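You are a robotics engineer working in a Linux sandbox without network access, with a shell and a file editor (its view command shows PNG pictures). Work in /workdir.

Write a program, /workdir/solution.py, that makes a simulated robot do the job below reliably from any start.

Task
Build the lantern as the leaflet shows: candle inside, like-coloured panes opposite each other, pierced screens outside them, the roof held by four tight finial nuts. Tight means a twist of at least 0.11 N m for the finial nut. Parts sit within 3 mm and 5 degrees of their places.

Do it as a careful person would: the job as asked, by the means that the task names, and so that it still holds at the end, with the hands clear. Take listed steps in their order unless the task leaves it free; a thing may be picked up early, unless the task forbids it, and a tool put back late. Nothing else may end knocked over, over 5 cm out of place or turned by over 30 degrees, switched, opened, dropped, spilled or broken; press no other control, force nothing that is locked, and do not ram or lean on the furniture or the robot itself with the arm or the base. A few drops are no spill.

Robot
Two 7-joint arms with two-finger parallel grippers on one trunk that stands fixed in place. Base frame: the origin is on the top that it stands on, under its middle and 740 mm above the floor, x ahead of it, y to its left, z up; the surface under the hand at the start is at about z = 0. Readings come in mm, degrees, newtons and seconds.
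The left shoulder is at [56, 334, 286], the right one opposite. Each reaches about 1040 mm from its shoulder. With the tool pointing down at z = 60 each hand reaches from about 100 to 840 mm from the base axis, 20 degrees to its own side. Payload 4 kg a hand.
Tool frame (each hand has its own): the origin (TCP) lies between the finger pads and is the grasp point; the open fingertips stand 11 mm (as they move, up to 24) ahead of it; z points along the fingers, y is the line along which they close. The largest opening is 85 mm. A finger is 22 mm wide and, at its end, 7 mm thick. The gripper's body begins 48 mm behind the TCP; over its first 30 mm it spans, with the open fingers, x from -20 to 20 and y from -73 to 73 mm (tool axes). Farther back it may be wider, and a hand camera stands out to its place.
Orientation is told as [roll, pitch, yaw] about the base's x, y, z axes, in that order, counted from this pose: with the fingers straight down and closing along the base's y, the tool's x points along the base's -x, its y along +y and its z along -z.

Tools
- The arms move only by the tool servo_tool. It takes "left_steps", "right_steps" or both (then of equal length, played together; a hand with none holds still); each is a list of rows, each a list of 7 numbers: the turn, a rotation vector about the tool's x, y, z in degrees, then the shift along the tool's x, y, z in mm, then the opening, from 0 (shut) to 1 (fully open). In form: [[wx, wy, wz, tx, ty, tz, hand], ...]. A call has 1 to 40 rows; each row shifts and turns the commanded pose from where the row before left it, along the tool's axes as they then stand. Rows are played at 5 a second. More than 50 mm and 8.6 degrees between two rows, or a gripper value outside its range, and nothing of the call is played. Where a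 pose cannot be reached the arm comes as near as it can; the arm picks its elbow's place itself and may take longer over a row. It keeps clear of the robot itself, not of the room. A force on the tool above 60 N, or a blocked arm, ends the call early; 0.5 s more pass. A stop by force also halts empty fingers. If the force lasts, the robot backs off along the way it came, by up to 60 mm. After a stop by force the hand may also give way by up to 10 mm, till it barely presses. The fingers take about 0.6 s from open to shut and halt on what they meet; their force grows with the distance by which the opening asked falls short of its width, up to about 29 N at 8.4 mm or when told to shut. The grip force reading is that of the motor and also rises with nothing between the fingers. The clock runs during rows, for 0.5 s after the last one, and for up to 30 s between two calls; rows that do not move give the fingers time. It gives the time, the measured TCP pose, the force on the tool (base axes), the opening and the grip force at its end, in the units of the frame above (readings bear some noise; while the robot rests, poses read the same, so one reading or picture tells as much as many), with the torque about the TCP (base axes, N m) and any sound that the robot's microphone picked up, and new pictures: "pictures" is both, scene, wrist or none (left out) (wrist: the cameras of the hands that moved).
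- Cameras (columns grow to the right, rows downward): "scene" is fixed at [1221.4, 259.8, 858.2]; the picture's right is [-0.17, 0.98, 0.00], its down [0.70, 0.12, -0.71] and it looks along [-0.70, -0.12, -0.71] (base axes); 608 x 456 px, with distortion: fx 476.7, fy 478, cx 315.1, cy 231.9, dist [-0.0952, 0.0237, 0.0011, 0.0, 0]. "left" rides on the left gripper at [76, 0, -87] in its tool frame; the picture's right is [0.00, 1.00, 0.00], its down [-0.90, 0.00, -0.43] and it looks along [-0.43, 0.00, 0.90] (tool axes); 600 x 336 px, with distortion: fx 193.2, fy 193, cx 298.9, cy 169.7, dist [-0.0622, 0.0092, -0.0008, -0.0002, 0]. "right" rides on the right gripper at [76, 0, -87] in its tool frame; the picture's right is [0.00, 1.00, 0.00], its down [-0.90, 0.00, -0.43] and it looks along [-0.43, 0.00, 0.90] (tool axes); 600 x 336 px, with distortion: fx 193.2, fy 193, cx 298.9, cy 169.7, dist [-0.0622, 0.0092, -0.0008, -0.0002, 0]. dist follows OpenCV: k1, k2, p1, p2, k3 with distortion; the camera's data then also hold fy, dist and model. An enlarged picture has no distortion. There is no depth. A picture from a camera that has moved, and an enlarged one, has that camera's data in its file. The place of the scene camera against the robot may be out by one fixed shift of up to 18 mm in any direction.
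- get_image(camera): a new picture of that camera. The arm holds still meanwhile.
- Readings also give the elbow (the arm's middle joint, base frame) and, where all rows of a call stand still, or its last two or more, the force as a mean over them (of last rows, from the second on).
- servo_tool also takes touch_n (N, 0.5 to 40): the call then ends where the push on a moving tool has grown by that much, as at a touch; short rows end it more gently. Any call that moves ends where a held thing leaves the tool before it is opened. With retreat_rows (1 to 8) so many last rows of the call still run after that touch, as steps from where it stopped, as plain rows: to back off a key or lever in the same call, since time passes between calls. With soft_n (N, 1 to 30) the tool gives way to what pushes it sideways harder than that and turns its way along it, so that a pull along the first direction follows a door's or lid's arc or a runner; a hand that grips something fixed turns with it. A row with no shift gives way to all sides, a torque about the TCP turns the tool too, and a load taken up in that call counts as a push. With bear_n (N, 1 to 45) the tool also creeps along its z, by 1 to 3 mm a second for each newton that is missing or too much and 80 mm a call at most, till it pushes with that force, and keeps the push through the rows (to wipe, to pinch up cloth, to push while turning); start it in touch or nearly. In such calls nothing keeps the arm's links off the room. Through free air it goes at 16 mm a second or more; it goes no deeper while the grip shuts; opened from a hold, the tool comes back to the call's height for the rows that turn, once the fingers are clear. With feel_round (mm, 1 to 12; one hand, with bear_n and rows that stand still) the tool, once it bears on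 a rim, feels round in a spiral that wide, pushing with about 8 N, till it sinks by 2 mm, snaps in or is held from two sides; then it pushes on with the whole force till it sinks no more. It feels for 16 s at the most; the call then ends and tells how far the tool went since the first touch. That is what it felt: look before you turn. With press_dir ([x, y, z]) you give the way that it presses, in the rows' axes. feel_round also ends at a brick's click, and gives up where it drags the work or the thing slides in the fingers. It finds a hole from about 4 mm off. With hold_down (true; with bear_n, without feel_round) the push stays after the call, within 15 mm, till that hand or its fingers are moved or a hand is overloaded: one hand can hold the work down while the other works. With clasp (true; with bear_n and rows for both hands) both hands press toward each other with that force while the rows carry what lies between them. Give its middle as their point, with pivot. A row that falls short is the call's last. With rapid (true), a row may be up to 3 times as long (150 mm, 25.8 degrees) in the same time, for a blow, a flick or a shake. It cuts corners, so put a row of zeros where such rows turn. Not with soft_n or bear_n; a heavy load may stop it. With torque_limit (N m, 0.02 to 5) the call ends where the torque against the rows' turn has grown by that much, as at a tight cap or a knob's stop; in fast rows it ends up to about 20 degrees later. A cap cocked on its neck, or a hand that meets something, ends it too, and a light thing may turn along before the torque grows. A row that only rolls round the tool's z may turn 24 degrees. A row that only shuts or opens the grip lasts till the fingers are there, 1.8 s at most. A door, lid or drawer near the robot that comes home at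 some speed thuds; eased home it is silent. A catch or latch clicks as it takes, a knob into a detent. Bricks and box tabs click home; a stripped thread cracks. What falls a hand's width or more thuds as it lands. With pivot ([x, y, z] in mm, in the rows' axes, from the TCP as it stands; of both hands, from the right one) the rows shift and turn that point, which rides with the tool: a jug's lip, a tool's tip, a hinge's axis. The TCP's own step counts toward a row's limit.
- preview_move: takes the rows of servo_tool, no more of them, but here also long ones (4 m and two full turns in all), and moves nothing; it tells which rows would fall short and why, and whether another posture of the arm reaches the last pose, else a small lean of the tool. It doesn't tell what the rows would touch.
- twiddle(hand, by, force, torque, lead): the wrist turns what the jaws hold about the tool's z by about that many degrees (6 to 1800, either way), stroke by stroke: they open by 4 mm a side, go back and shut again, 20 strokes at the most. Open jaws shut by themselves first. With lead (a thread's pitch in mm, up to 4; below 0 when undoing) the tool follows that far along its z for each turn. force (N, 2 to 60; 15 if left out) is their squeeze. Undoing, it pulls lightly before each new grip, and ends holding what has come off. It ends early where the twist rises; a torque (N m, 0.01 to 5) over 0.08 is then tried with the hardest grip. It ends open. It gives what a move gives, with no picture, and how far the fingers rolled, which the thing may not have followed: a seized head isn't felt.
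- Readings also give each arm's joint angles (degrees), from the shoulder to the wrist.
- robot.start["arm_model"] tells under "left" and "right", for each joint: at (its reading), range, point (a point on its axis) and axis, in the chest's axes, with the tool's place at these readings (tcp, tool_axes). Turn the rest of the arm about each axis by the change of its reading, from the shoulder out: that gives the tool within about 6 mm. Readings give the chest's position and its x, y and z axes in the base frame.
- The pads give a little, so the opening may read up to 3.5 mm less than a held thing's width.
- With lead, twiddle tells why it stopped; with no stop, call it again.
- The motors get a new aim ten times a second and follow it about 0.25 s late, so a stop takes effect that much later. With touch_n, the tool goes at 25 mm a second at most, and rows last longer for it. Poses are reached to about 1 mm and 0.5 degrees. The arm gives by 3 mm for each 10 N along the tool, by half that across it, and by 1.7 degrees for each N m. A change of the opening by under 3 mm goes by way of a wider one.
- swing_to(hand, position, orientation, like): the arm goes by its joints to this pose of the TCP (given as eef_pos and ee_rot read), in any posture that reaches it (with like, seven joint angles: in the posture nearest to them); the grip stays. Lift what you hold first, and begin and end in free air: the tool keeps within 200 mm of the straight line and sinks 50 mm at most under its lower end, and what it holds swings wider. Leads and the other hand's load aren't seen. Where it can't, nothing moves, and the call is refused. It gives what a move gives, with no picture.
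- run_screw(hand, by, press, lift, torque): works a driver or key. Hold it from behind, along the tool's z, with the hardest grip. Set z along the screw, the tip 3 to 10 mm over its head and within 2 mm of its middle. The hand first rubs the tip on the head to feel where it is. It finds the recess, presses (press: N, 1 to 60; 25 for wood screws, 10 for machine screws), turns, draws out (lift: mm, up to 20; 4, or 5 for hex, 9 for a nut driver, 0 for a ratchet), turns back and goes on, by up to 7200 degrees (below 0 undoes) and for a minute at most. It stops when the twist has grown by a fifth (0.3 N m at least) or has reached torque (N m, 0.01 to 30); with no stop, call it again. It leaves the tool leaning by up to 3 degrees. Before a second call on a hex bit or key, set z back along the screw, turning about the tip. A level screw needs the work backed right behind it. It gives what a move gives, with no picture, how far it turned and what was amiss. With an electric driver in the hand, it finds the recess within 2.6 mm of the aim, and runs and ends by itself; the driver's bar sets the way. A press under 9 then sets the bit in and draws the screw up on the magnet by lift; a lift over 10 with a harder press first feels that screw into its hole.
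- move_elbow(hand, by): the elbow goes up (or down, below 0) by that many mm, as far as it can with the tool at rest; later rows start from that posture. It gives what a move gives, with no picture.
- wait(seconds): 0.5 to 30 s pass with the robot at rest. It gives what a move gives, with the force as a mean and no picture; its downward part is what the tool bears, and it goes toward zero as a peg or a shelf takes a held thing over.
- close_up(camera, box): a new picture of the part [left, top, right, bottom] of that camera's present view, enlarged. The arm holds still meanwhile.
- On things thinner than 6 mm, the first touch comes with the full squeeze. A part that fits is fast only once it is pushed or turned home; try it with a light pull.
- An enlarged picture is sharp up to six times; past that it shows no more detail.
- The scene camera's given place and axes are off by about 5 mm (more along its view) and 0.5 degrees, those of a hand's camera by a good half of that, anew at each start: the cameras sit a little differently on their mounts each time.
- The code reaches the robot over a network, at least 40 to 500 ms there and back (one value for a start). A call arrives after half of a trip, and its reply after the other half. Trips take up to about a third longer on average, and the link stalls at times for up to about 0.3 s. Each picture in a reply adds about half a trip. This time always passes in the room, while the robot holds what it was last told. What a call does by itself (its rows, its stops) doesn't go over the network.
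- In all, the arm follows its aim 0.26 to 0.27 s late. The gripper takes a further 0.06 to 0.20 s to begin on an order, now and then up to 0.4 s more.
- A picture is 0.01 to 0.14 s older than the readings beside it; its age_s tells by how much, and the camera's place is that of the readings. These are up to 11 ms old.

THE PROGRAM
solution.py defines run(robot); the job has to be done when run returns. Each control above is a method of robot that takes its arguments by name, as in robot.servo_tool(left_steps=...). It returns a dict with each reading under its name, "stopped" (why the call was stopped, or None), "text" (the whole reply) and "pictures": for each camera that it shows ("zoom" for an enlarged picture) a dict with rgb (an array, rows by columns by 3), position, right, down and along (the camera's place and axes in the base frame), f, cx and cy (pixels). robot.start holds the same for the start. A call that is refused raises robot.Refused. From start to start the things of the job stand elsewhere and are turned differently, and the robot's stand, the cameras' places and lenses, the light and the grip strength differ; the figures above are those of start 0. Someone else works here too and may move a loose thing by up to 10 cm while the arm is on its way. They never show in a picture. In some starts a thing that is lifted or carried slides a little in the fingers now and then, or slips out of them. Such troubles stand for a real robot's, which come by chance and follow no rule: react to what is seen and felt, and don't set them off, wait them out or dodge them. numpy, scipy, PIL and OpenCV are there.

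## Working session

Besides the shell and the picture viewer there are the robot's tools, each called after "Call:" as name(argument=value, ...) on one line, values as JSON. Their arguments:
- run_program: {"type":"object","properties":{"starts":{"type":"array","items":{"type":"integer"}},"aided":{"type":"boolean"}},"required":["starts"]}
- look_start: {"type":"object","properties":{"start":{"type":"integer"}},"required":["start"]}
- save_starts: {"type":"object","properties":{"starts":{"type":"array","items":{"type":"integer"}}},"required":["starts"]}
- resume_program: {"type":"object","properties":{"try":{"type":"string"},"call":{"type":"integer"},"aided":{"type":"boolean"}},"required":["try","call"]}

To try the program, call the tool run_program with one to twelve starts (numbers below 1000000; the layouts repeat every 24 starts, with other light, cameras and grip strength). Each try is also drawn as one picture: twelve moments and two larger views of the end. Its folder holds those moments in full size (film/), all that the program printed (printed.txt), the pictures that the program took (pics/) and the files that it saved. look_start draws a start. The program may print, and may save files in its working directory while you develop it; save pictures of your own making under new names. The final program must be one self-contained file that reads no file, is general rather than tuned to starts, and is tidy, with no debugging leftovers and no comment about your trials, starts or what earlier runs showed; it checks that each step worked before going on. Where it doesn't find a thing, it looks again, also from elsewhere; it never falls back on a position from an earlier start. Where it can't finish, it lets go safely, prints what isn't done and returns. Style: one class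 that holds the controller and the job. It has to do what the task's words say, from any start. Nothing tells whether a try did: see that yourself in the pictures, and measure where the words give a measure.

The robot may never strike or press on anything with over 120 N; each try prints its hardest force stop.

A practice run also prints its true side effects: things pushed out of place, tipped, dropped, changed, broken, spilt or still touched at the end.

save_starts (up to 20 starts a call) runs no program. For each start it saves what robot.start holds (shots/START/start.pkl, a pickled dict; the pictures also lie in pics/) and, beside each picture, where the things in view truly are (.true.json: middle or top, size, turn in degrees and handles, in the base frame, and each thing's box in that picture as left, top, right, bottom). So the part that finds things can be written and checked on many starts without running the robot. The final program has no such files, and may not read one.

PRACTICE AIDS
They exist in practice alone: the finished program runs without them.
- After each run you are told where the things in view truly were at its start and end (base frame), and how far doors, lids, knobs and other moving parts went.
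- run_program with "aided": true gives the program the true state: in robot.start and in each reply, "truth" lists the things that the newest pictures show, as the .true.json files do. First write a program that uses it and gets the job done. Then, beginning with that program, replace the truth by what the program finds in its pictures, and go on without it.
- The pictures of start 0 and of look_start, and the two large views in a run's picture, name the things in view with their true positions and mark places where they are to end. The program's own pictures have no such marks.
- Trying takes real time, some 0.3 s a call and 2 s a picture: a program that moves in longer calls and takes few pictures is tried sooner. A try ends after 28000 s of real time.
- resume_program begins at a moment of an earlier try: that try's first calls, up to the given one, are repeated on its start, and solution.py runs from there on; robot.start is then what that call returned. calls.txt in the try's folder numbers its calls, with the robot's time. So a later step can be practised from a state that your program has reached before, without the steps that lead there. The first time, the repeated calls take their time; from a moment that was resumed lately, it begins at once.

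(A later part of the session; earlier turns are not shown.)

```bash
cd /workdir; ls; wc -l src/*; cat src/a_head* src/a2_parts* src/b_motion*
```

```text
__pycache__
base.py
chk.py
collect.py
ex.py
geo1.pkl
geo1.py
lg.py
mk.py
mont.py
mot.py
nutlog.py
pics
runs
shots
show.py
solution.py
src
src_v1
src_v2
src_v3
src_v4
src_v5
start0
sub.py
tab.py
      0 src/__pycache__
    131 src/a2_parts.py
     95 src/a_head.py
    201 src/b_motion.py
    173 src/c_vision.py
     18 src/col.py
     27 src/col2.py
    155 src/d_find.py
     10 src/data.py
      7 src/dev.py
    165 src/e_handle.py
    263 src/f_job.py
     75 src/trace.py
     31 src/x_drop.py
      4 src/x_nut.py
     33 src/x_stand.py
   1388 total
"""Builds the pierced lantern: candle, panes, screens, roof and four finial nuts.

Lengths are in mm and angles in degrees. A pose is a 4 x 4 matrix in the base
frame; the origin of a part is the middle of its foot, with z along its height.
"""
from functools import partial
from itertools import islice, product
from types import SimpleNamespace

import cv2
import numpy as np
from numpy.linalg import inv, norm
from scipy.ndimage import binary_dilation, label
from scipy.optimize import least_squares
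from scipy.spatial import cKDTree
from scipy.spatial.transform import Rotation


def pose(place=(0, 0, 0), turn=(0, 0, 0)):
    """The pose at a place, turned by a rotation vector."""
    result = np.eye(4)
    result[:3, :3] = cv2.Rodrigues(np.radians(np.array(turn, float)))[0]
    result[:3, 3] = place
    return result


def shift(x=0, y=0, z=0):
    return pose((x, y, z))


def spin(angle):
    return pose(turn=(0, 0, angle))


def pitch(angle):
    return pose(turn=(0, angle, 0))


def swing(centre, turn):
    """The motion that turns things about a point."""
    return pose(centre, turn) @ pose(-np.array(centre, float))


def place_of(where):
    return where[:3, 3].copy()


def turn_of(where):
    return Rotation.from_matrix(where[:3, :3]).as_rotvec(degrees=True)


def between(start, goal, pace):
    """Poses that lead straight to a goal, by no more than so many mm and 8 degrees a step."""
    step, turn = place_of(inv(start) @ goal), turn_of(inv(start) @ goal)
    count = int(max(norm(step) / pace, norm(turn) / 8.1)) + 1
    return [start @ pose(step * part, turn * part) for part in np.arange(1, count + 1) / count]


def carry(where, points):
    return np.asarray(points, float) @ where[:3, :3].T + where[:3, 3]


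def unit(vector):
    return vector / np.maximum(norm(vector, axis=-1, keepdims=True), 1e-9)


def bearing(vector):
    return np.degrees(np.arctan2(vector[1], vector[0]))


def heading(angle):
    return np.array([np.cos(np.radians(angle)), np.sin(np.radians(angle)), 0])


def wrap(angle, period=360):
    return (angle + period / 2) % period - period / 2


def tilt_of(where):
    """The angle between a pose's z axis and the vertical."""
    return np.degrees(np.arccos(np.clip(where[2, 2], -1, 1)))


# The robot.
UP = np.array([0.0, 0.0, 1.0])
HANG = pitch(180)
SIDE = {"left": 1, "right": -1}
UPPER_ARM, FOREARM, WRIST, REACH = 420.8, 314.3, 309.5, 715
FULL_OPENING, FINGERTIP, APPROACH, SLIDE = 85, 23.5, 60, 25
MOUNT = shift(76, 0, -87) @ pitch(-25.5) @ spin(90)


def finger_reach(opening):
    """How far the fingertips stand ahead of the TCP."""
    return FINGERTIP - 12.5 * (opening / FULL_OPENING) ** 2


def lattice(*axes):
    return np.stack(np.meshgrid(*axes, indexing="ij"), -1).reshape(-1, len(axes)).astype(float)


def span(reach, step):
    """Even steps from -reach to reach."""
    return np.linspace(-reach, reach, 2 * round(reach / step) + 1)


def oblong(x, y, z):
    return np.array([(x, y, z), (-x, y, z), (-x, -y, z), (x, -y, z)], float)


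def circle(radius, z, count=24):
    return np.array([radius * heading(360 * i / count) + z * UP for i in range(count)])


def dashes(corners, step):
    """Cuts a closed polygon into short pieces, each given by its two ends."""
    ring = np.concatenate([corners, corners[:1]])
    run = np.r_[0, np.cumsum(norm(np.diff(ring, axis=0), axis=1))]
    marks = np.arange(step / 2, run[-1], step)[:, None] + (-0.2, 0.2)
    return np.stack([np.interp(marks, run, column) for column in ring.T], -1)


def block(x, y, low, high):
    """Points that fill an upright box."""
    return lattice(span(x, 6), span(y, min(y, 6)), span((high - low) / 2, min(6, high - low) / 2) + (low + high) / 2)


def turned(*rings):
    """Points on a round body, from rings that are each given by a radius and a height."""
    return np.concatenate([circle(*ring) for ring in rings])


def part(size, bulk, signs, edges=(), bodies=(), colour=None, tilts=(), period=10, level=8):
    """A kind of part. bulk fills it. signs tell it in a survey: lists of a colour, points at one
    height and a weight. The cameras fit the edges of its upward faces and the outlines of convex
    bodies. It can rest at these tilts, looks the same after a turn by its period, and is sought at its level."""
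    return SimpleNamespace(size=np.array(size, float), bulk=np.concatenate(bulk), signs=signs,
                           edges=np.concatenate([np.zeros((0, 2, 3)), *edges]), bodies=bodies,
                           colour=colour, tilts=tilts, period=period, level=level)


def sheet(colour, thickness, end):
    """A pane or a screen. Its corners are cut off; end is the edge of the cut that shows best."""
    signs = [(colour, lattice(span(38, 19), (0,), (height,)), 0.5) for height in (50, 120)]
    signs += [(colour, lattice(span(30, 30), (-20, 20), (120,)), -0.5),
              (colour, lattice((-54, 54), (0,), (120,)), -0.5)]
    sides = lattice(span(40, 4), (-thickness / 2, thickness / 2), (SHEET_HEIGHT,))
    ends = lattice((-end, end), span(0.5, 0.2), (SHEET_HEIGHT + 42 - end,))
    edges = [sides[:, None] + ((-0.2, 0, 0), (0.2, 0, 0)), ends[:, None] + ((0, -0.2, 0), (0, 0.2, 0))]
    return part((90, thickness, SHEET_HEIGHT), [block(45, thickness / 2, 0, SHEET_HEIGHT)], [signs], edges, period=180)


# The parts.
FLOOR, POST_TOP, THREAD_TOP, STUD_TOP, SHEET_HEIGHT, PLATE, BOARD = 18, 146, 154.5, 160, 124, 3, 8
POSTS = oblong(54, 54, 0)
TORQUE = 0.2  # N m: well over what counts as tight, and under what makes the fingers slip.
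SQUARE = [("brass", dashes(oblong(reach, reach, 15), 30)[:, 0], weight) for reach, weight in ((60, 1), (80, -1))]
PARTS = {
    "frame": part(
        (140, 140, STUD_TOP), [block(70, 70, 0, FLOOR), *[block(8, 8, 0, 156) + post for post in POSTS]],
        [SQUARE + [("brass", POSTS + 138 * UP, 1)]],
        [dashes(oblong(70, 70, FLOOR), 14), dashes(circle(28.2, 27), 10), dashes(circle(25, 27), 10),
         *[dashes(oblong(8.1, 8.1, POST_TOP) + post, 2.7) for post in POSTS]], period=90, level=0),
    "roof": part(
        (138, 138, 80), [block(69, 69, 0, PLATE), block(32, 32, 0, 40), block(11, 11, 40, 78)],
        [SQUARE + [("brass", POSTS + 138 * UP, -0.3)]],
        [dashes(oblong(69, 69, PLATE), 6), *[dashes(circle(3.7, PLATE) + post, 2) for post in POSTS]], period=90),
    "candle": part(
        (44, 44, 86), [block(20, 20, 0, 65), block(3, 3, 65, 86)],
        [[("white", circle(12, 70, 6), 1), ("white", circle(45, 70, 12), -1)],
         [("white", circle(14, 34, 6), 1), ("white", circle(55, 34, 12), -1)]],
        bodies=[turned((21.5, 0), (22.2, 1.5), (22.2, 64.5), (21.7, 65.5)),
                turned((1.3, 62.5), (3.2, 66), (3.7, 70), (2.6, 78), (0.3, 86))], tilts=(0, 90)),
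    "nut": part(
        (22, 22, 30), [block(10, 10, 0, 28)],
        [[("brass", circle(4, 17, 4), 1), ("brass", circle(25, 17, 12), -1)]],
        bodies=[turned((8.5, 0), (11, 5.7), (11, 18), (0.7, 30))], colour="yellow", tilts=(0, 88, 126)),
    "orange pane": sheet("orange", 3, 45),
    "purple pane": sheet("purple", 3, 45),
    "screen": sheet("brass", 2, 42),
}
PARTS["lantern"] = part(
    (140, 140, 226), [block(70, 70, 0, 149), PARTS["roof"].bulk + POST_TOP * UP,
                      *[block(10, 10, 149, 178) + post for post in POSTS]],
    [[(colour, points + 134 * UP, weight) for colour, points, weight in SQUARE]],
    [dashes(oblong(69, 69, POST_TOP + PLATE)[::-1], 4)], colour="brass", period=90, level=0)
PARTS["stud"] = part((6, 6, 11), [block(2, 2, 0, 11)], [], colour="steel",
                     bodies=[turned((2, 0), (2.7, 6), (2.7, 10.5), (1.9, 12.4), (0.2, 13.2))])
ROWS = (-78, -26, 26, 78)
SLOTS = lattice((65, -65), ROWS, (0,))
PARTS["rack"] = part(
    (220, 160, SHEET_HEIGHT), [block(120, 100, 0, 22)],
    [[("glass", lattice((30, 65, 100), ROWS, (100,)), 1),
      ("glass", lattice((30, 65, 100), span(104, 52), (100,)), -0.5),
      ("glass", lattice((10, 120), ROWS, (100,)), -0.3),
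      ("brass", lattice((-30, -65, -100), ROWS, (100,)), 0.5)]],
    [PARTS["orange pane" if slot[0] > 0 else "screen"].edges + slot for slot in SLOTS], period=360)
KIT = {"rack": 1, "frame": 1, "roof": 1, "candle": 1, "nut": 4}
SHEETS = {"orange pane": "orange", "purple pane": "purple", "screen": "brass"}

# For each part: its width between the pads, and the opening with which the fingers go round it.
GRIPS = {"orange pane": (3, 26), "purple pane": (3, 26), "screen": (2, 26),
         "roof": (26, 50), "candle": (44, 70), "nut": (21.5, 35)}

# For each part in a hand: the height and the radius of what shows, and the ways in which it can slide.
IN_HAND = {"roof": (0, 80, [0, 1, 2, 5]), "candle": (40, 55, [0, 2, 4]), "nut": (15, 28, [2])}
MOUNT_FREEDOMS = [6, 7, 8, 9, 10, 11]

# Where a camera looks at a part from: the wrist's twist, the way out and aside, and the height.
NEAR = [(0, -40, -110, 385), (0, -40, 110, 385)]
STATIONS = {"frame": [(-100, 60, 0, 300), *NEAR, (0, 95, 0, 295), (100, 25, 0, 335)],
            "rack": [(0, 0, -70, 420), (0, 50, 0, 420), (0, 0, 70, 420)],
            "lantern": [(0, 0, -60, 420), (0, 0, 60, 420)],
            **{kind: [(0, 0, 0, 295)] for kind in SHEETS}}

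# The cells of the table that a survey covers.
CELL = 4
TABLE = lattice(np.arange(40, 1000, CELL), np.arange(-400, 680, CELL), (0,)).reshape(240, 270, 3)
FAN = [(356, 12), (548, 12), (716, 12), (716, -14), (716, -40), (548, -40), (548, -14), (356, -14), (356, -40)]

# Balls (x, y, z, radius) that fill a hand, in its tool's axes.
HAND = np.array([(0, side * y, z, 16) for side in (-1, 1) for y, z in ((45, -42), (58, -56), (55, -72), (25, -62))]
                + [(82, 0, -92, 24), (-40, 0, -88, 22), (50, -22, -145, 36), (50, 22, -145, 36), (0, 0, -95, 38)]
                + [(0, 0, -z, 48) for z in range(140, 360, 40)], float)
FINGER = [(x, 3.5, z, 5) for x in (-6, 6) for z in (17, 6, -6)] + [(0, 10, -18, 11), (0, 17, -30, 13)]

class LanternBuilder:
    def __init__(self, robot):
        self.robot = robot
        self.reading = dict(robot.start)
        self.aim = {hand: self.tool(hand) for hand in SIDE}
        self.trust = {hand: 1 for hand in SIDE}
        self.opening = {hand: FULL_OPENING for hand in SIDE}
        self.mount = {hand: MOUNT for hand in SIDE}
        self.lens = {hand: robot.start["pictures"][hand] for hand in SIDE}
        self.shoulder = {
            hand: np.add(robot.start["chest position"],
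                         robot.start["arm_model"][hand]["point"][0] * (1 - UP))
            for hand in SIDE}
        self.ceiling = 330
        self.load = {hand: None for hand in SIDE}
        self.calibrated = set()
        self.things, self.leaflet, self.clearing, self.frame = [], np.zeros((0, 3)), None, None
        self.misses = []

    # ---- Moving the arms ----

    def tool(self, hand):
        """The measured pose of a tool."""
        turn = Rotation.from_euler("xyz", self.reading[hand + "_ee_rot"], degrees=True)
        return pose(self.reading[hand + "_eef_pos"], turn.as_rotvec(degrees=True)) @ HANG

    def width(self, hand):
        return self.reading[hand + "_opening"]

    def push(self, hand):
        """The upward force on a tool."""
        return self.reading[hand + "_force"][2]

    def note(self, hand, reply, weight=None):
        """Takes in a reply. Rows count from the commanded pose, which no reading
        tells: it is tracked by a weighted mean of the readings, begun anew after
        a call that moves the tool by itself."""
        self.reading.update(reply)
        error = inv(self.aim[hand]) @ self.tool(hand)
        if weight is None or "out of reach" in reply["text"] or norm(place_of(error)) > 12:
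            self.trust[hand], weight = 0, 0.3
        if weight:
            self.trust[hand] = 0.85 * self.trust[hand] + weight
            gain = weight / self.trust[hand]
            self.aim[hand] = self.aim[hand] @ pose(place_of(error) * gain, turn_of(error) * gain)
        return reply

    def play(self, hand, path, rest=1, **options):
        """Moves a tool through poses; tells whether it got to the end unstopped."""
        path = list(path)
        path += [path[-1] if path else self.aim[hand]] * rest
        for first in range(0, len(path), 40):
            poses = [self.aim[hand], *path[first:first + 40]]
            steps = [inv(a) @ b for a, b in zip(poses, poses[1:])]
            rows = [[*turn_of(step).tolist(), *place_of(step).tolist(),
                     float(self.opening[hand] / FULL_OPENING)] for step in steps]
            reply = self.robot.servo_tool(**{hand + "_steps": rows}, **options)
            self.reading.update(reply)
            pace = max(norm(row[3:6]) for row in rows)
            self.aim[hand] = poses[-1]
            if reply["stopped"]:
                line = unit(place_of(poses[-1]) - place_of(poses[0]))
                short = (place_of(self.tool(hand)) - place_of(poses[-1])) @ line
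                self.aim[hand] = pose(line * short) @ poses[-1]
                self.note(hand, reply, 0 if "touch_n" in options else None)
            else:
                weight = 0 if pace < 0.1 else 1 if "touch_n" in options else 1 / (1 + (pace / 15) ** 2)
                self.note(hand, reply, None if "bear_n" in options else weight)
            self.check_load(hand)
            if reply["stopped"]:
                return False
        return True

    def check_load(self, hand):
        thing = self.load[hand]
        if thing and self.width(hand) < 0.45 * GRIPS[thing.kind][0]:
            self.load[hand] = None
            raise RuntimeError(f"the {thing.kind} slipped out of the fingers")

    def move(self, hand, goal, pace=30, **options):
        """Moves a tool straight to a pose, by so many mm a row."""
        return self.play(hand, between(self.aim[hand], goal, pace), **options)

    def rise(self, hand, by, **options):
        return self.move(hand, shift(z=by) @ self.aim[hand], **options)

    def grip(self, hand, opening):
        """Opens or shuts the fingers, and gives the width that they come to."""
        self.opening[hand] = opening
        self.play(hand, [], rest=3)
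        return self.width(hand)

    def limbs(self, hand, where):
        """The elbow and the wrist at a tool pose, in the usual elbow-up posture."""
        shoulder = self.shoulder[hand]
        wrist = carry(where, (0, 0, -WRIST))
        span, line = norm(wrist - shoulder), unit(wrist - shoulder)
        along = min(UPPER_ARM, (UPPER_ARM ** 2 - FOREARM ** 2 + span ** 2) / (2 * span))
        out = SIDE[hand] * unit(np.cross(UP, line))
        up = unit(unit(UP - line[2] * line) + 0.35 * out)
        return shoulder + along * line + np.sqrt(UPPER_ARM ** 2 - along ** 2) * up, wrist

    def twist(self, hand, where):
        """The turn of the last joint at a tool pose."""
        elbow, wrist = self.limbs(hand, where)
        return bearing((wrist - elbow) @ where[:3, :3])

    def slack(self, hand, where):
        """How much reach is left at a tool pose, in the arm's length and in the wrist's bend."""
        elbow, wrist = self.limbs(hand, where)
        return min(REACH - norm(wrist - self.shoulder[hand]), 25 + 70 * unit(wrist - elbow) @ where[:3, 2])

    def within_reach(self, hand, where, pivot):
        """Leans a tool pose outwards about a point, as far as its reach calls for."""
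        axis = unit(np.cross(pivot - self.shoulder[hand], UP))
        for _ in range(120):
            if self.slack(hand, where) >= 0:
                break
            where = swing(pivot, axis / 2) @ where
        return where

    def travel(self, hand, goal):
        """Goes up till the hand and its load clear everything, then across and down to a pose.
        An elbow that will come low is first raised as far as it goes."""
        start, thing, hang = self.aim[hand], self.load[hand], FINGERTIP
        if norm(place_of(goal - start)[:2]) < 15 and norm(turn_of(inv(start) @ goal)) < 8:
            hang = -np.inf
        elif thing:
            bulk = carry(inv(thing.hold), PARTS[thing.kind].bulk)
            hang = SLIDE + max(-(bulk @ where[2, :3]).min() for where in (start, goal))
        begin, end = place_of(start), place_of(goal)
        joint = -SIDE[hand] * self.reading[hand + "_joint angles"][6]
        first = joint + wrap(self.twist(hand, start) - joint)
        last = self.twist(hand, goal)
        over = [np.r_[place[:2], max(place[2], self.ceiling + hang)] for place in (begin, end)]
        stations = [(*begin, 0), (*over[0], 0), (*over[1], 1), (*end, 1)]
        path = [start]
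        for a, b in zip(stations, stations[1:]):
            previous, leg = path[-1], len(path)
            for *place, part in np.linspace(a, b, 121)[1:]:
                axis = unit((1 - part) * start[:3, 2] + part * goal[:3, 2])
                bend = np.degrees(np.arccos(np.clip(axis @ start[:3, 2], -1, 1)))
                where = pose(place, unit(np.cross(start[:3, 2], axis)) * bend) @ pose(-begin) @ start
                where = self.within_reach(hand, where, np.array(place))
                where = where @ spin(self.twist(hand, where) - first - part * (last - first))
                step = inv(path[-1]) @ where
                if norm(place_of(step)) > 45 or np.trace(step) < 2 + 2 * np.cos(np.radians(8)):
                    path += between(path[-1], previous, 46)
                previous = where
            if norm(previous - path[-1]) > 0.01:
                path += between(path[-1], previous, 46)
        if self.limbs(hand, goal)[0][2] < 500:
            self.follow(hand, path[:leg])
            self.note(hand, self.robot.move_elbow(hand=hand, by=200))
            path = path[leg - 1:]
        self.follow(hand, path)

    def follow(self, hand, path):
        """Moves a tool along a free path, from its first pose to its last."""
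        if not self.play(hand, path[1:], rest=2):
            raise RuntimeError(f"the {hand} arm was stopped on its way")
        if norm(place_of(self.tool(hand) - path[-1])) > 12:
            raise RuntimeError(f"the {hand} arm could not get to {place_of(path[-1]).round()}")

    def park(self, hand):
        """Takes an arm up, out of the other one's way, and into its usual posture."""
        place = self.shoulder[hand] + ((380, 70, 90) if hand == "left" else (280, -40, 90))
        self.travel(hand, pose(place) @ spin(180) @ HANG)
        usual = [0, 0, 0, 95, 0, 85, 0]
        if np.abs(np.subtract(self.reading[hand + "_joint angles"], usual)).max() > 50:
            self.note(hand, self.robot.swing_to(
                hand=hand, position=place.tolist(), orientation=[0, 0, 180], like=usual))

    # ---- Taking pictures ----

    def snap(self, hand, centre, size):
        """An enlarged picture of a ball of that radius, as a hand's camera sees it now."""
        lens, tool = self.lens[hand], self.tool(hand)
        ball = np.add(centre, size * unit(np.array(list(product((-1, 0, 1), repeat=3)), float)))
        seen = carry(inv(tool @ self.mount[hand]), ball)
        flat = np.clip(seen[:, :2] / np.maximum(seen[:, 2:], 1), -1.7, 1.7)
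        square = (flat ** 2).sum(1, keepdims=True)
        flat *= 1 + square * (lens["dist"][0] + square * lens["dist"][1])
        pixels = flat * lens["f"] + (lens["cx"], lens["cy"])
        limit = np.array(lens["rgb"].shape[1::-1])
        half = np.minimum(np.ptp(pixels, axis=0) / 2, limit / 2)
        half = limit * max(*(half / limit), 1 / 12)
        middle = np.clip((pixels.min(0) + pixels.max(0)) / 2, half, limit - half)
        box = np.r_[middle - half, middle + half].round().astype(int).tolist()
        picture = self.robot.close_up(camera=hand, box=box)["pictures"]["zoom"]
        return SimpleNamespace(hand=hand, tool=tool, width=self.width(hand), rgb=np.asarray(picture["rgb"]),
                               load=self.load[hand] and SimpleNamespace(**vars(self.load[hand])),
                               focus=picture["f"], middle=np.array([picture["cx"], picture["cy"]]))

    def view_from(self, hand, eye, twist=0):
        """Takes a hand's camera to a place, to look down from there."""
        out = (eye - self.shoulder[hand]) * (1 - UP)
        eye = eye + unit(out) * max(0.6 * eye[2] - norm(out), 0)
        where = pose(eye) @ spin(bearing(out) + 180 + twist) @ HANG @ pose(-place_of(MOUNT))
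        self.opening[hand] = 0 if self.load[hand] else FULL_OPENING
        self.travel(hand, self.within_reach(hand, where, eye))wc: src/__pycache__: Is a directory
```

```bash
cd /workdir; cat src/c_vision* src/d_find*
```

```text
    # ---- Reading pictures ----

    def project(self, view, points):
        seen = carry(inv(view.tool @ self.mount[view.hand]), points)
        return seen[..., :2] / np.maximum(seen[..., 2:], 1) * view.focus + view.middle

    def eye(self, view):
        return place_of(view.tool @ self.mount[view.hand])

    @staticmethod
    def tint(view, colour=None):
        """How much each pixel is of a colour, from 0 to 1; without one, its log brightness."""
        if not hasattr(view, "tints"):
            rgb = cv2.GaussianBlur(view.rgb.astype(np.float32), (0, 0), 0.8)
            red, green, blue = np.log(rgb + 4).transpose(2, 0, 1)
            warm, yellow = red - green, green - blue
            excess = {"brass": np.minimum(yellow - 0.6 * warm - 0.36, 0.63 - warm),
                      "white": np.minimum(np.minimum(0.09 - warm, 0.2 - yellow), blue - 4.4),
                      "orange": np.minimum(warm - 0.63, yellow),
                      "purple": -0.3 - yellow,
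                      "yellow": (yellow - 0.5) / 2.5,
                      "steel": (0.45 - warm - yellow) / 3}
            view.tints = {name: np.clip(0.5 + value / 0.16, 0, 1) for name, value in excess.items()}
            view.tints["glass"] = view.tints["orange"] + view.tints["purple"]
            view.tints[None] = np.log(rgb + 20)
        return view.tints[colour]

    def share(self, views, colour, points):
        """At each point, the share of the views that show a colour there."""
        total, count = 0, 0.6
        for view in views:
            tint = self.tint(view, colour)
            pixels = self.project(view, points).astype(np.float32)
            shown, seen = (cv2.remap(image, pixels, None, cv2.INTER_LINEAR)
                           for image in (tint, np.ones_like(tint)))
            total, count = total + shown, count + seen
        return total / count

    def spot(self, views, kind, others):
        """Yields rough poses where a survey shows a kind of part, the likeliest first."""
        model = PARTS[kind]
        scores, yaws = np.full(TABLE.shape[:2], -1.0), np.zeros(TABLE.shape[:2])
        for signs in model.signs:
            maps = [self.share(views, colour, TABLE + UP * points[0, 2]) for colour, points, _ in signs]
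            for yaw in [0] if model.tilts else range(0, model.period, 4):
                score = np.zeros_like(scores)
                for shares, (_, points, weight) in zip(maps, signs):
                    for step in (carry(spin(yaw), points)[:, :2] / CELL).round().astype(int):
                        score += np.roll(shares, -step, (0, 1)) * (weight / len(points))
                yaws[score > scores] = yaw
                scores = np.maximum(scores, score)
        left, right = (norm(TABLE - self.shoulder[hand] * (1 - UP), axis=-1) for hand in SIDE)
        scores[(left > 880) | (np.minimum(left, right) < 170)] = -1
        taken = [self.leaflet, *[carry(other.pose, PARTS[other.kind].bulk) for other in others]]
        while True:
            cells = ((np.concatenate(taken) - TABLE[0, 0])[:, :2] / CELL).round().astype(int)
            mask = np.zeros(scores.shape, bool)
            mask[tuple(np.clip(cells, 0, np.array(scores.shape) - 1).T)] = True
            scores[binary_dilation(mask, iterations=5)] = -1
            best = np.unravel_index(scores.argmax(), scores.shape)
            if scores[best] < 0.25:
                return
            where = pose(TABLE[best] + UP * model.level) @ spin(yaws[best])
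            taken = [carry(where, model.bulk)]
            yield where

    def spot_leaflet(self, views):
        """Points that fill the room over the largest white patch of the table."""
        white = self.share(views, "white", TABLE) > 0.5
        labels, count = label(white)
        patch = np.zeros(white.shape, np.uint8)
        if count:
            cells = np.argwhere(labels == np.bincount(labels[white]).argmax())
            cv2.fillConvexPoly(patch, cv2.convexHull(cells[:, ::-1].astype(np.int32)), 1)
        feet = TABLE[::2, ::2][patch[::2, ::2] > 0]
        return np.concatenate([feet + UP * height for height in np.linspace(0, 265, 16)])

    def hidden(self, view, kind):
        """The pixels in which the fingers or their load hide a kind of part."""
        finger = np.concatenate([oblong(12, 4.5, finger_reach(view.width) + 1) + (0, view.width / 2 + 3.5, 0),
                                 oblong(12, 9, -20) + (0, view.width / 2 + 8, 0), oblong(20, 30, -48) + (0, 43, 0)])
        bodies = [finger, finger * (1, -1, 1)]
        if view.load and view.load.kind != kind:
            bodies.append(carry(inv(view.load.hold), PARTS[view.load.kind].bulk))
        mask = np.zeros(view.rgb.shape[:2], np.uint8)
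        for body in bodies:
            pixels = np.clip(self.project(view, carry(view.tool, body)), -9000, 9000).astype(np.int32)
            cv2.fillConvexPoly(mask, cv2.convexHull(pixels), 1)
        return mask

    def outline(self, view, kind, where):
        """Points on the edges that a part shows (in its own axes), and the normals to them in the picture."""
        model = PARTS[kind]
        pieces = model.edges[model.edges[:, 0, 2] < carry(inv(where), self.eye(view))[2]]
        for body in model.bodies:
            corners = self.project(view, carry(where, body)).astype(np.float32)
            hull = cv2.convexHull(corners, returnPoints=False).ravel()
            pieces = np.concatenate([pieces, dashes(body[hull], np.ptp(body[:, 2]) / 16)])
        ends = self.project(view, carry(where, pieces))
        inside = ((ends > 3) & (ends < np.array(view.rgb.shape[1::-1]) - 4)).all((1, 2))
        ends, pieces = ends[inside], pieces[inside]
        shown = self.hidden(view, kind)[tuple(ends[:, 0, ::-1].astype(int).T)] == 0
        return pieces[shown].mean(1), unit(ends[shown, 1] - ends[shown, 0])[:, ::-1] * (1, -1)

    def gauge(self, view, kind, where):
        """Pixels to the mm at a part."""
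        seen = carry(inv(view.tool @ self.mount[view.hand]) @ where, UP * PARTS[kind].size[2] * 0.7)
        return view.focus / max(seen[2], 50)

    @staticmethod
    def contrast(image, pixels, normals):
        """The step in a picture across rows of points; in a tint, only a step down counts."""
        inner, outer = (cv2.remap(image, (pixels + way * normals).astype(np.float32), None,
                                  cv2.INTER_LINEAR, borderMode=cv2.BORDER_REPLICATE) for way in (-1, 1))
        return norm(inner - outer, axis=-1) if image.ndim == 3 else np.maximum(inner - outer, 0)

    def search(self, views, kind, poses, shifts, step):
        """Of some poses, each moved by some shifts, the one whose edges the pictures show best."""
        scores = np.zeros((len(poses), len(shifts)))
        for view in views:
            reach = max(1, 0.6 * step * self.gauge(view, kind, poses[0]))
            image = cv2.GaussianBlur(self.tint(view, PARTS[kind].colour), (0, 0), 0.6 * reach)
            for score, where in zip(scores, poses):
                points, normals = self.outline(view, kind, where)
                if len(points):
                    pixels = self.project(view, carry(where, points) + shifts[:, None])
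                    score += np.tanh(2 * self.contrast(image, pixels, normals * reach)).sum(1) / (len(points) + 5)
        best, nudge = np.unravel_index(scores.argmax(), scores.shape)
        return pose(shifts[nudge]) @ poses[best]

    def trace(self, view, kind, where, reach):
        """Where the picture has a part's edges, up to so many mm from where they are expected."""
        points, normals = self.outline(view, kind, where)
        if not len(points):
            return points, normals, normals, 0
        gauge = self.gauge(view, kind, where)
        offsets = np.linspace(-1, 1, 41) * (reach * gauge + 0.5)
        pixels = self.project(view, carry(where, points)) + offsets[:, None, None] * normals
        steps = self.contrast(self.tint(view, PARTS[kind].colour), pixels, normals * max(0.8, 0.25 * gauge))
        best = steps.argmax(0)
        found = (steps.max(0) > 0.1) & (best > 0) & (best < 40)
        return points[found], normals[found] / gauge, pixels[best, range(len(best))][found], len(points)

    def fit(self, views, kind, where, free, reaches=(1.5, 1, 0.8), axes=np.eye(3)):
        """Fits a part's pose to the edges in the pictures. free names the shifts (0 to 2) and turns
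        (3 to 5) that it may take in some axes, and those of the camera on its mount (6 to 11)."""
        hand = views[0].hand
        for reach in reaches:
            traces = [self.trace(view, kind, where, reach) for view in views]
            centre, mount = carry(where, UP * PARTS[kind].size[2] / 2), self.mount[hand]

            def moved(values):
                change = np.zeros(12)
                change[free] = values
                self.mount[hand] = mount @ pose(change[6:9], change[9:])
                return pose(axes @ change[:3]) @ swing(centre, axes @ change[3:6]) @ where

            def misses(values):
                trial = moved(values)
                return np.concatenate([0.05 * values] + [
                    ((self.project(view, carry(trial, points)) - pixels) * normals).sum(1)
                    for view, (points, normals, pixels, _) in zip(views, traces)])

            where = moved(least_squares(misses, np.zeros(len(free)), loss="cauchy", f_scale=reach / 4,
                                        xtol=1e-3, ftol=1e-4).x)
        return where

    def match(self, view, kind, where):
        """The share of a part's edges that a picture shows where a pose puts them."""
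        points, normals, pixels, count = self.trace(view, kind, where, 2)
        misses = ((self.project(view, carry(where, points)) - pixels) * normals).sum(1)
        return (np.abs(misses) < 0.8).sum() / (count + 5)

    # ---- Finding things ----

    def sweep(self, hand, centres):
        """Pictures of the table from high over some places."""
        views = []
        for centre in centres:
            out = (centre - self.shoulder[hand]) * (1 - UP)
            eye = centre * (1 - UP) - unit(out) * (norm(out) - 500) / 6 + 470 * UP
            self.view_from(hand, eye)
            views.append(self.snap(hand, centre * (1 - UP), 190))
        return views

    def fan(self, hand, turn=0):
        return [self.shoulder[hand] + radius * heading(SIDE[hand] * (angle + turn)) for radius, angle in FAN]

    @staticmethod
    def underside(kind, where):
        """The height of a part's lowest point."""
        return carry(where, PARTS[kind].bodies[0] if PARTS[kind].tilts else PARTS[kind].bulk)[:, 2].min()

    def resting(self, kind, place, tilt, yaw):
        """The pose of a round part that rests on a place."""
        where = spin(yaw) @ pitch(tilt) @ shift(z=-PARTS[kind].size[2] / 2 if tilt > 45 else 0)
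        return pose(place - UP * self.underside(kind, where)) @ where

    @staticmethod
    def middle(thing):
        return carry(thing.pose, UP * PARTS[thing.kind].size[2] / 2)

    @staticmethod
    def freedoms(kind, where):
        """The shifts and turns that a resting part shows."""
        return [0, 1] if PARTS[kind].bodies and tilt_of(where) < 45 else [0, 1, 5]

    @staticmethod
    def align(kind, where, like):
        """Of the like poses of an upright part, the one that is turned least from another pose."""
        turn = bearing(like[:, 0]) - bearing(where[:, 0])
        return where @ spin(turn - wrap(turn, PARTS[kind].period))

    def snap_at(self, hand, thing, margin):
        size = PARTS[thing.kind].size
        if size[2] > 100:
            return self.snap(hand, carry(thing.pose, UP * min(size[2] - 10, 149)), 0.55 * size[0] + margin)
        return self.snap(hand, self.middle(thing), 0.62 * size.max() + margin)

    def locate_round(self, views, kind, centre):
        """The pose of a round part near a place: it may stand or lie, on the table or on a board."""
        fits = []
        for tilt in PARTS[kind].tilts:
            for yaws in np.arange(0, 360, 15).reshape(4, -1) if tilt else [[0]]:
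                where = self.search(views, kind, [self.resting(kind, centre, tilt, yaw) for yaw in yaws],
                                    lattice(span(21, 3), span(21, 3), (0, BOARD)), 3)
                where = self.fit(views, kind, where, [2, *self.freedoms(kind, where)], (6, 4.5, 3, 1.2))
                height = self.underside(kind, where)
                where = shift(z=BOARD * (height > BOARD / 2) - height) @ where
                fits.append(self.fit(views, kind, where, self.freedoms(kind, where), (2, 1.2, 0.8)))
        where = max(fits, key=lambda where: sum(self.match(view, kind, where) for view in views))
        if kind == "candle" and tilt_of(where) > 45:
            flame = lattice((0,), (-1, 1), range(70, 82, 2))
            where = max((where, where @ shift(z=65) @ pitch(180)),
                        key=lambda end: self.share(views, "brass", carry(end, flame)[None]).mean())
        return where

    def locate_square(self, views, kind, rough, calibrate):
        """The pose of an upright part with corners, from a rough one."""
        step = 1 if kind in SHEETS else 2.5
        where = self.search(views, kind, [rough @ spin(angle) for angle in span(7, 1.2)],
                            lattice(span(6 * step, step), span(6 * step, step), (0,)), step)
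        reaches = (7, 6, 5, 4, 3, 2, 1.2, 0.8) if calibrate else (2 * step, 1.5 * step, step, 1.2, 0.8)
        free = [0, 1, 5] + [2] * (kind == "roof") + MOUNT_FREEDOMS * calibrate
        return self.align(kind, self.fit(views, kind, where, free, reaches), rough)

    def miscoloured(self, views, kind, where):
        """Whether a sheet's upper edge shows that it is of another kind."""
        rim = carry(where, lattice(span(36, 6), (0,), (SHEET_HEIGHT,)))[None]
        return kind in SHEETS and any((self.share(views, colour, rim).mean() > 0.12) != (colour == SHEETS[kind])
                                      for colour in ("orange", "purple"))

    def inspect(self, hand, thing, turn=0):
        """Looks at a thing from near by and fits its pose; tells whether it is there.
        A hand's first sight of the frame also shows how its camera sits on its mount."""
        kind, centre, views = thing.kind, self.middle(thing) * (1 - UP), []
        for twist, out, aside, height in STATIONS.get(kind, NEAR):
            way = spin(bearing(centre - self.shoulder[hand]) + twist + turn)
            self.view_from(hand, centre + carry(way, (out, aside, height)), twist)
            views.append(self.snap_at(hand, thing, 12))
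        mount, calibrate = self.mount[hand], kind == "frame" and hand not in self.calibrated
        if PARTS[kind].tilts:
            where, enough = self.locate_round(views, kind, centre), 0.46
        else:
            where, enough = self.locate_square(views, kind, thing.pose, calibrate), 0.25 if kind == "rack" else 0.38
        matches = [self.match(view, kind, where) for view in views]
        if np.mean(matches) < enough or min(matches) < 0.6 * enough or self.miscoloured(views, kind, where):
            self.mount[hand] = mount
            return False
        if calibrate:
            self.calibrated.add(hand)
        thing.pose, thing.views = where, views
        return True

    def find(self, hand, thing):
        """Finds a thing where it was last seen, or else round there, or else anywhere on the table."""
        if self.inspect(hand, thing):
            return
        racked = (*SHEETS, "rack") if thing.kind in SHEETS else ()
        last, others = thing.pose, [other for other in self.things if other is not thing and other.kind not in racked]
        for centres, reach, turn in ((self.middle(thing) + circle(80, 0, 4), 180, 25),
                                     (self.fan(hand, -4), 2000, -25), (self.fan(hand, 6), 2000, 50)):
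            spots = self.spot(self.sweep(hand, centres), thing.kind, others)
            for where in islice((spot for spot in spots if norm(place_of(spot - last)) < reach), 3):
                thing.pose = self.align(thing.kind, where, last)
                if self.inspect(hand, thing, turn):
                    return
        thing.pose = last
        raise RuntimeError(f"the {thing.kind} was not found")

    def confirm(self, hand, thing, slack=4, enough=0.3):
        """Takes a last look at a thing from where the hand is; tells whether it is still there."""
        kind, view = thing.kind, self.snap_at(hand, thing, 14)
        where = self.search([view], kind, [thing.pose], lattice(span(slack, 1), span(slack, 1), (0,)), 1.2)
        where = self.fit([view], kind, where, self.freedoms(kind, where))
        if self.match(view, kind, where) < enough:
            return False
        if thing.views and thing is not self.frame and norm(place_of(where - thing.pose)) < 2.5:
            where = self.fit([*thing.views, view], kind, where, self.freedoms(kind, where))
        thing.pose = where
        return True

    def confirm_seat(self, hand, seat):
        """Takes a last look at the frame or, once the roof hides that, at the bare stud under a seat."""
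        if self.frame.kind == "frame":
            return self.confirm(hand, self.frame)
        expected = self.frame.pose @ shift(*seat[:2, 3], POST_TOP + PLATE)
        stud = SimpleNamespace(kind="stud", pose=expected, views=[])
        seen = self.confirm(hand, stud, 8, 0.55)
        self.frame.pose = pose(place_of(stud.pose - expected)) @ self.frame.pose
        return seen

    def regard(self, hand):
        """Looks at the load between the fingers, notes how it sits now and gives how far it has slid."""
        thing, tool = self.load[hand], self.tool(hand)
        kind, expected = thing.kind, tool @ inv(thing.hold)
        if kind not in IN_HAND:
            return 0
        height, size, free = IN_HAND[kind]
        view = self.snap(hand, carry(expected, height * UP) - 8 * UP, size)
        step, reaches = (1.2, (1, 0.6)) if kind == "nut" else (2, (3.5, 2.2, 1.5, 1, 0.8))
        where = self.search([view], kind, [expected], -UP * np.arange(-3, 0.45 * PARTS[kind].size[2], 0.7)[:, None], step)
        where = self.fit([view], kind, where, free, reaches, spin(bearing(tool[:3, 1]) - 90)[:3, :3])
        if self.match(view, kind, where) < 0.3:
            return 0
        self.seize(hand, thing, where)
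        return norm(place_of(where - expected))
```

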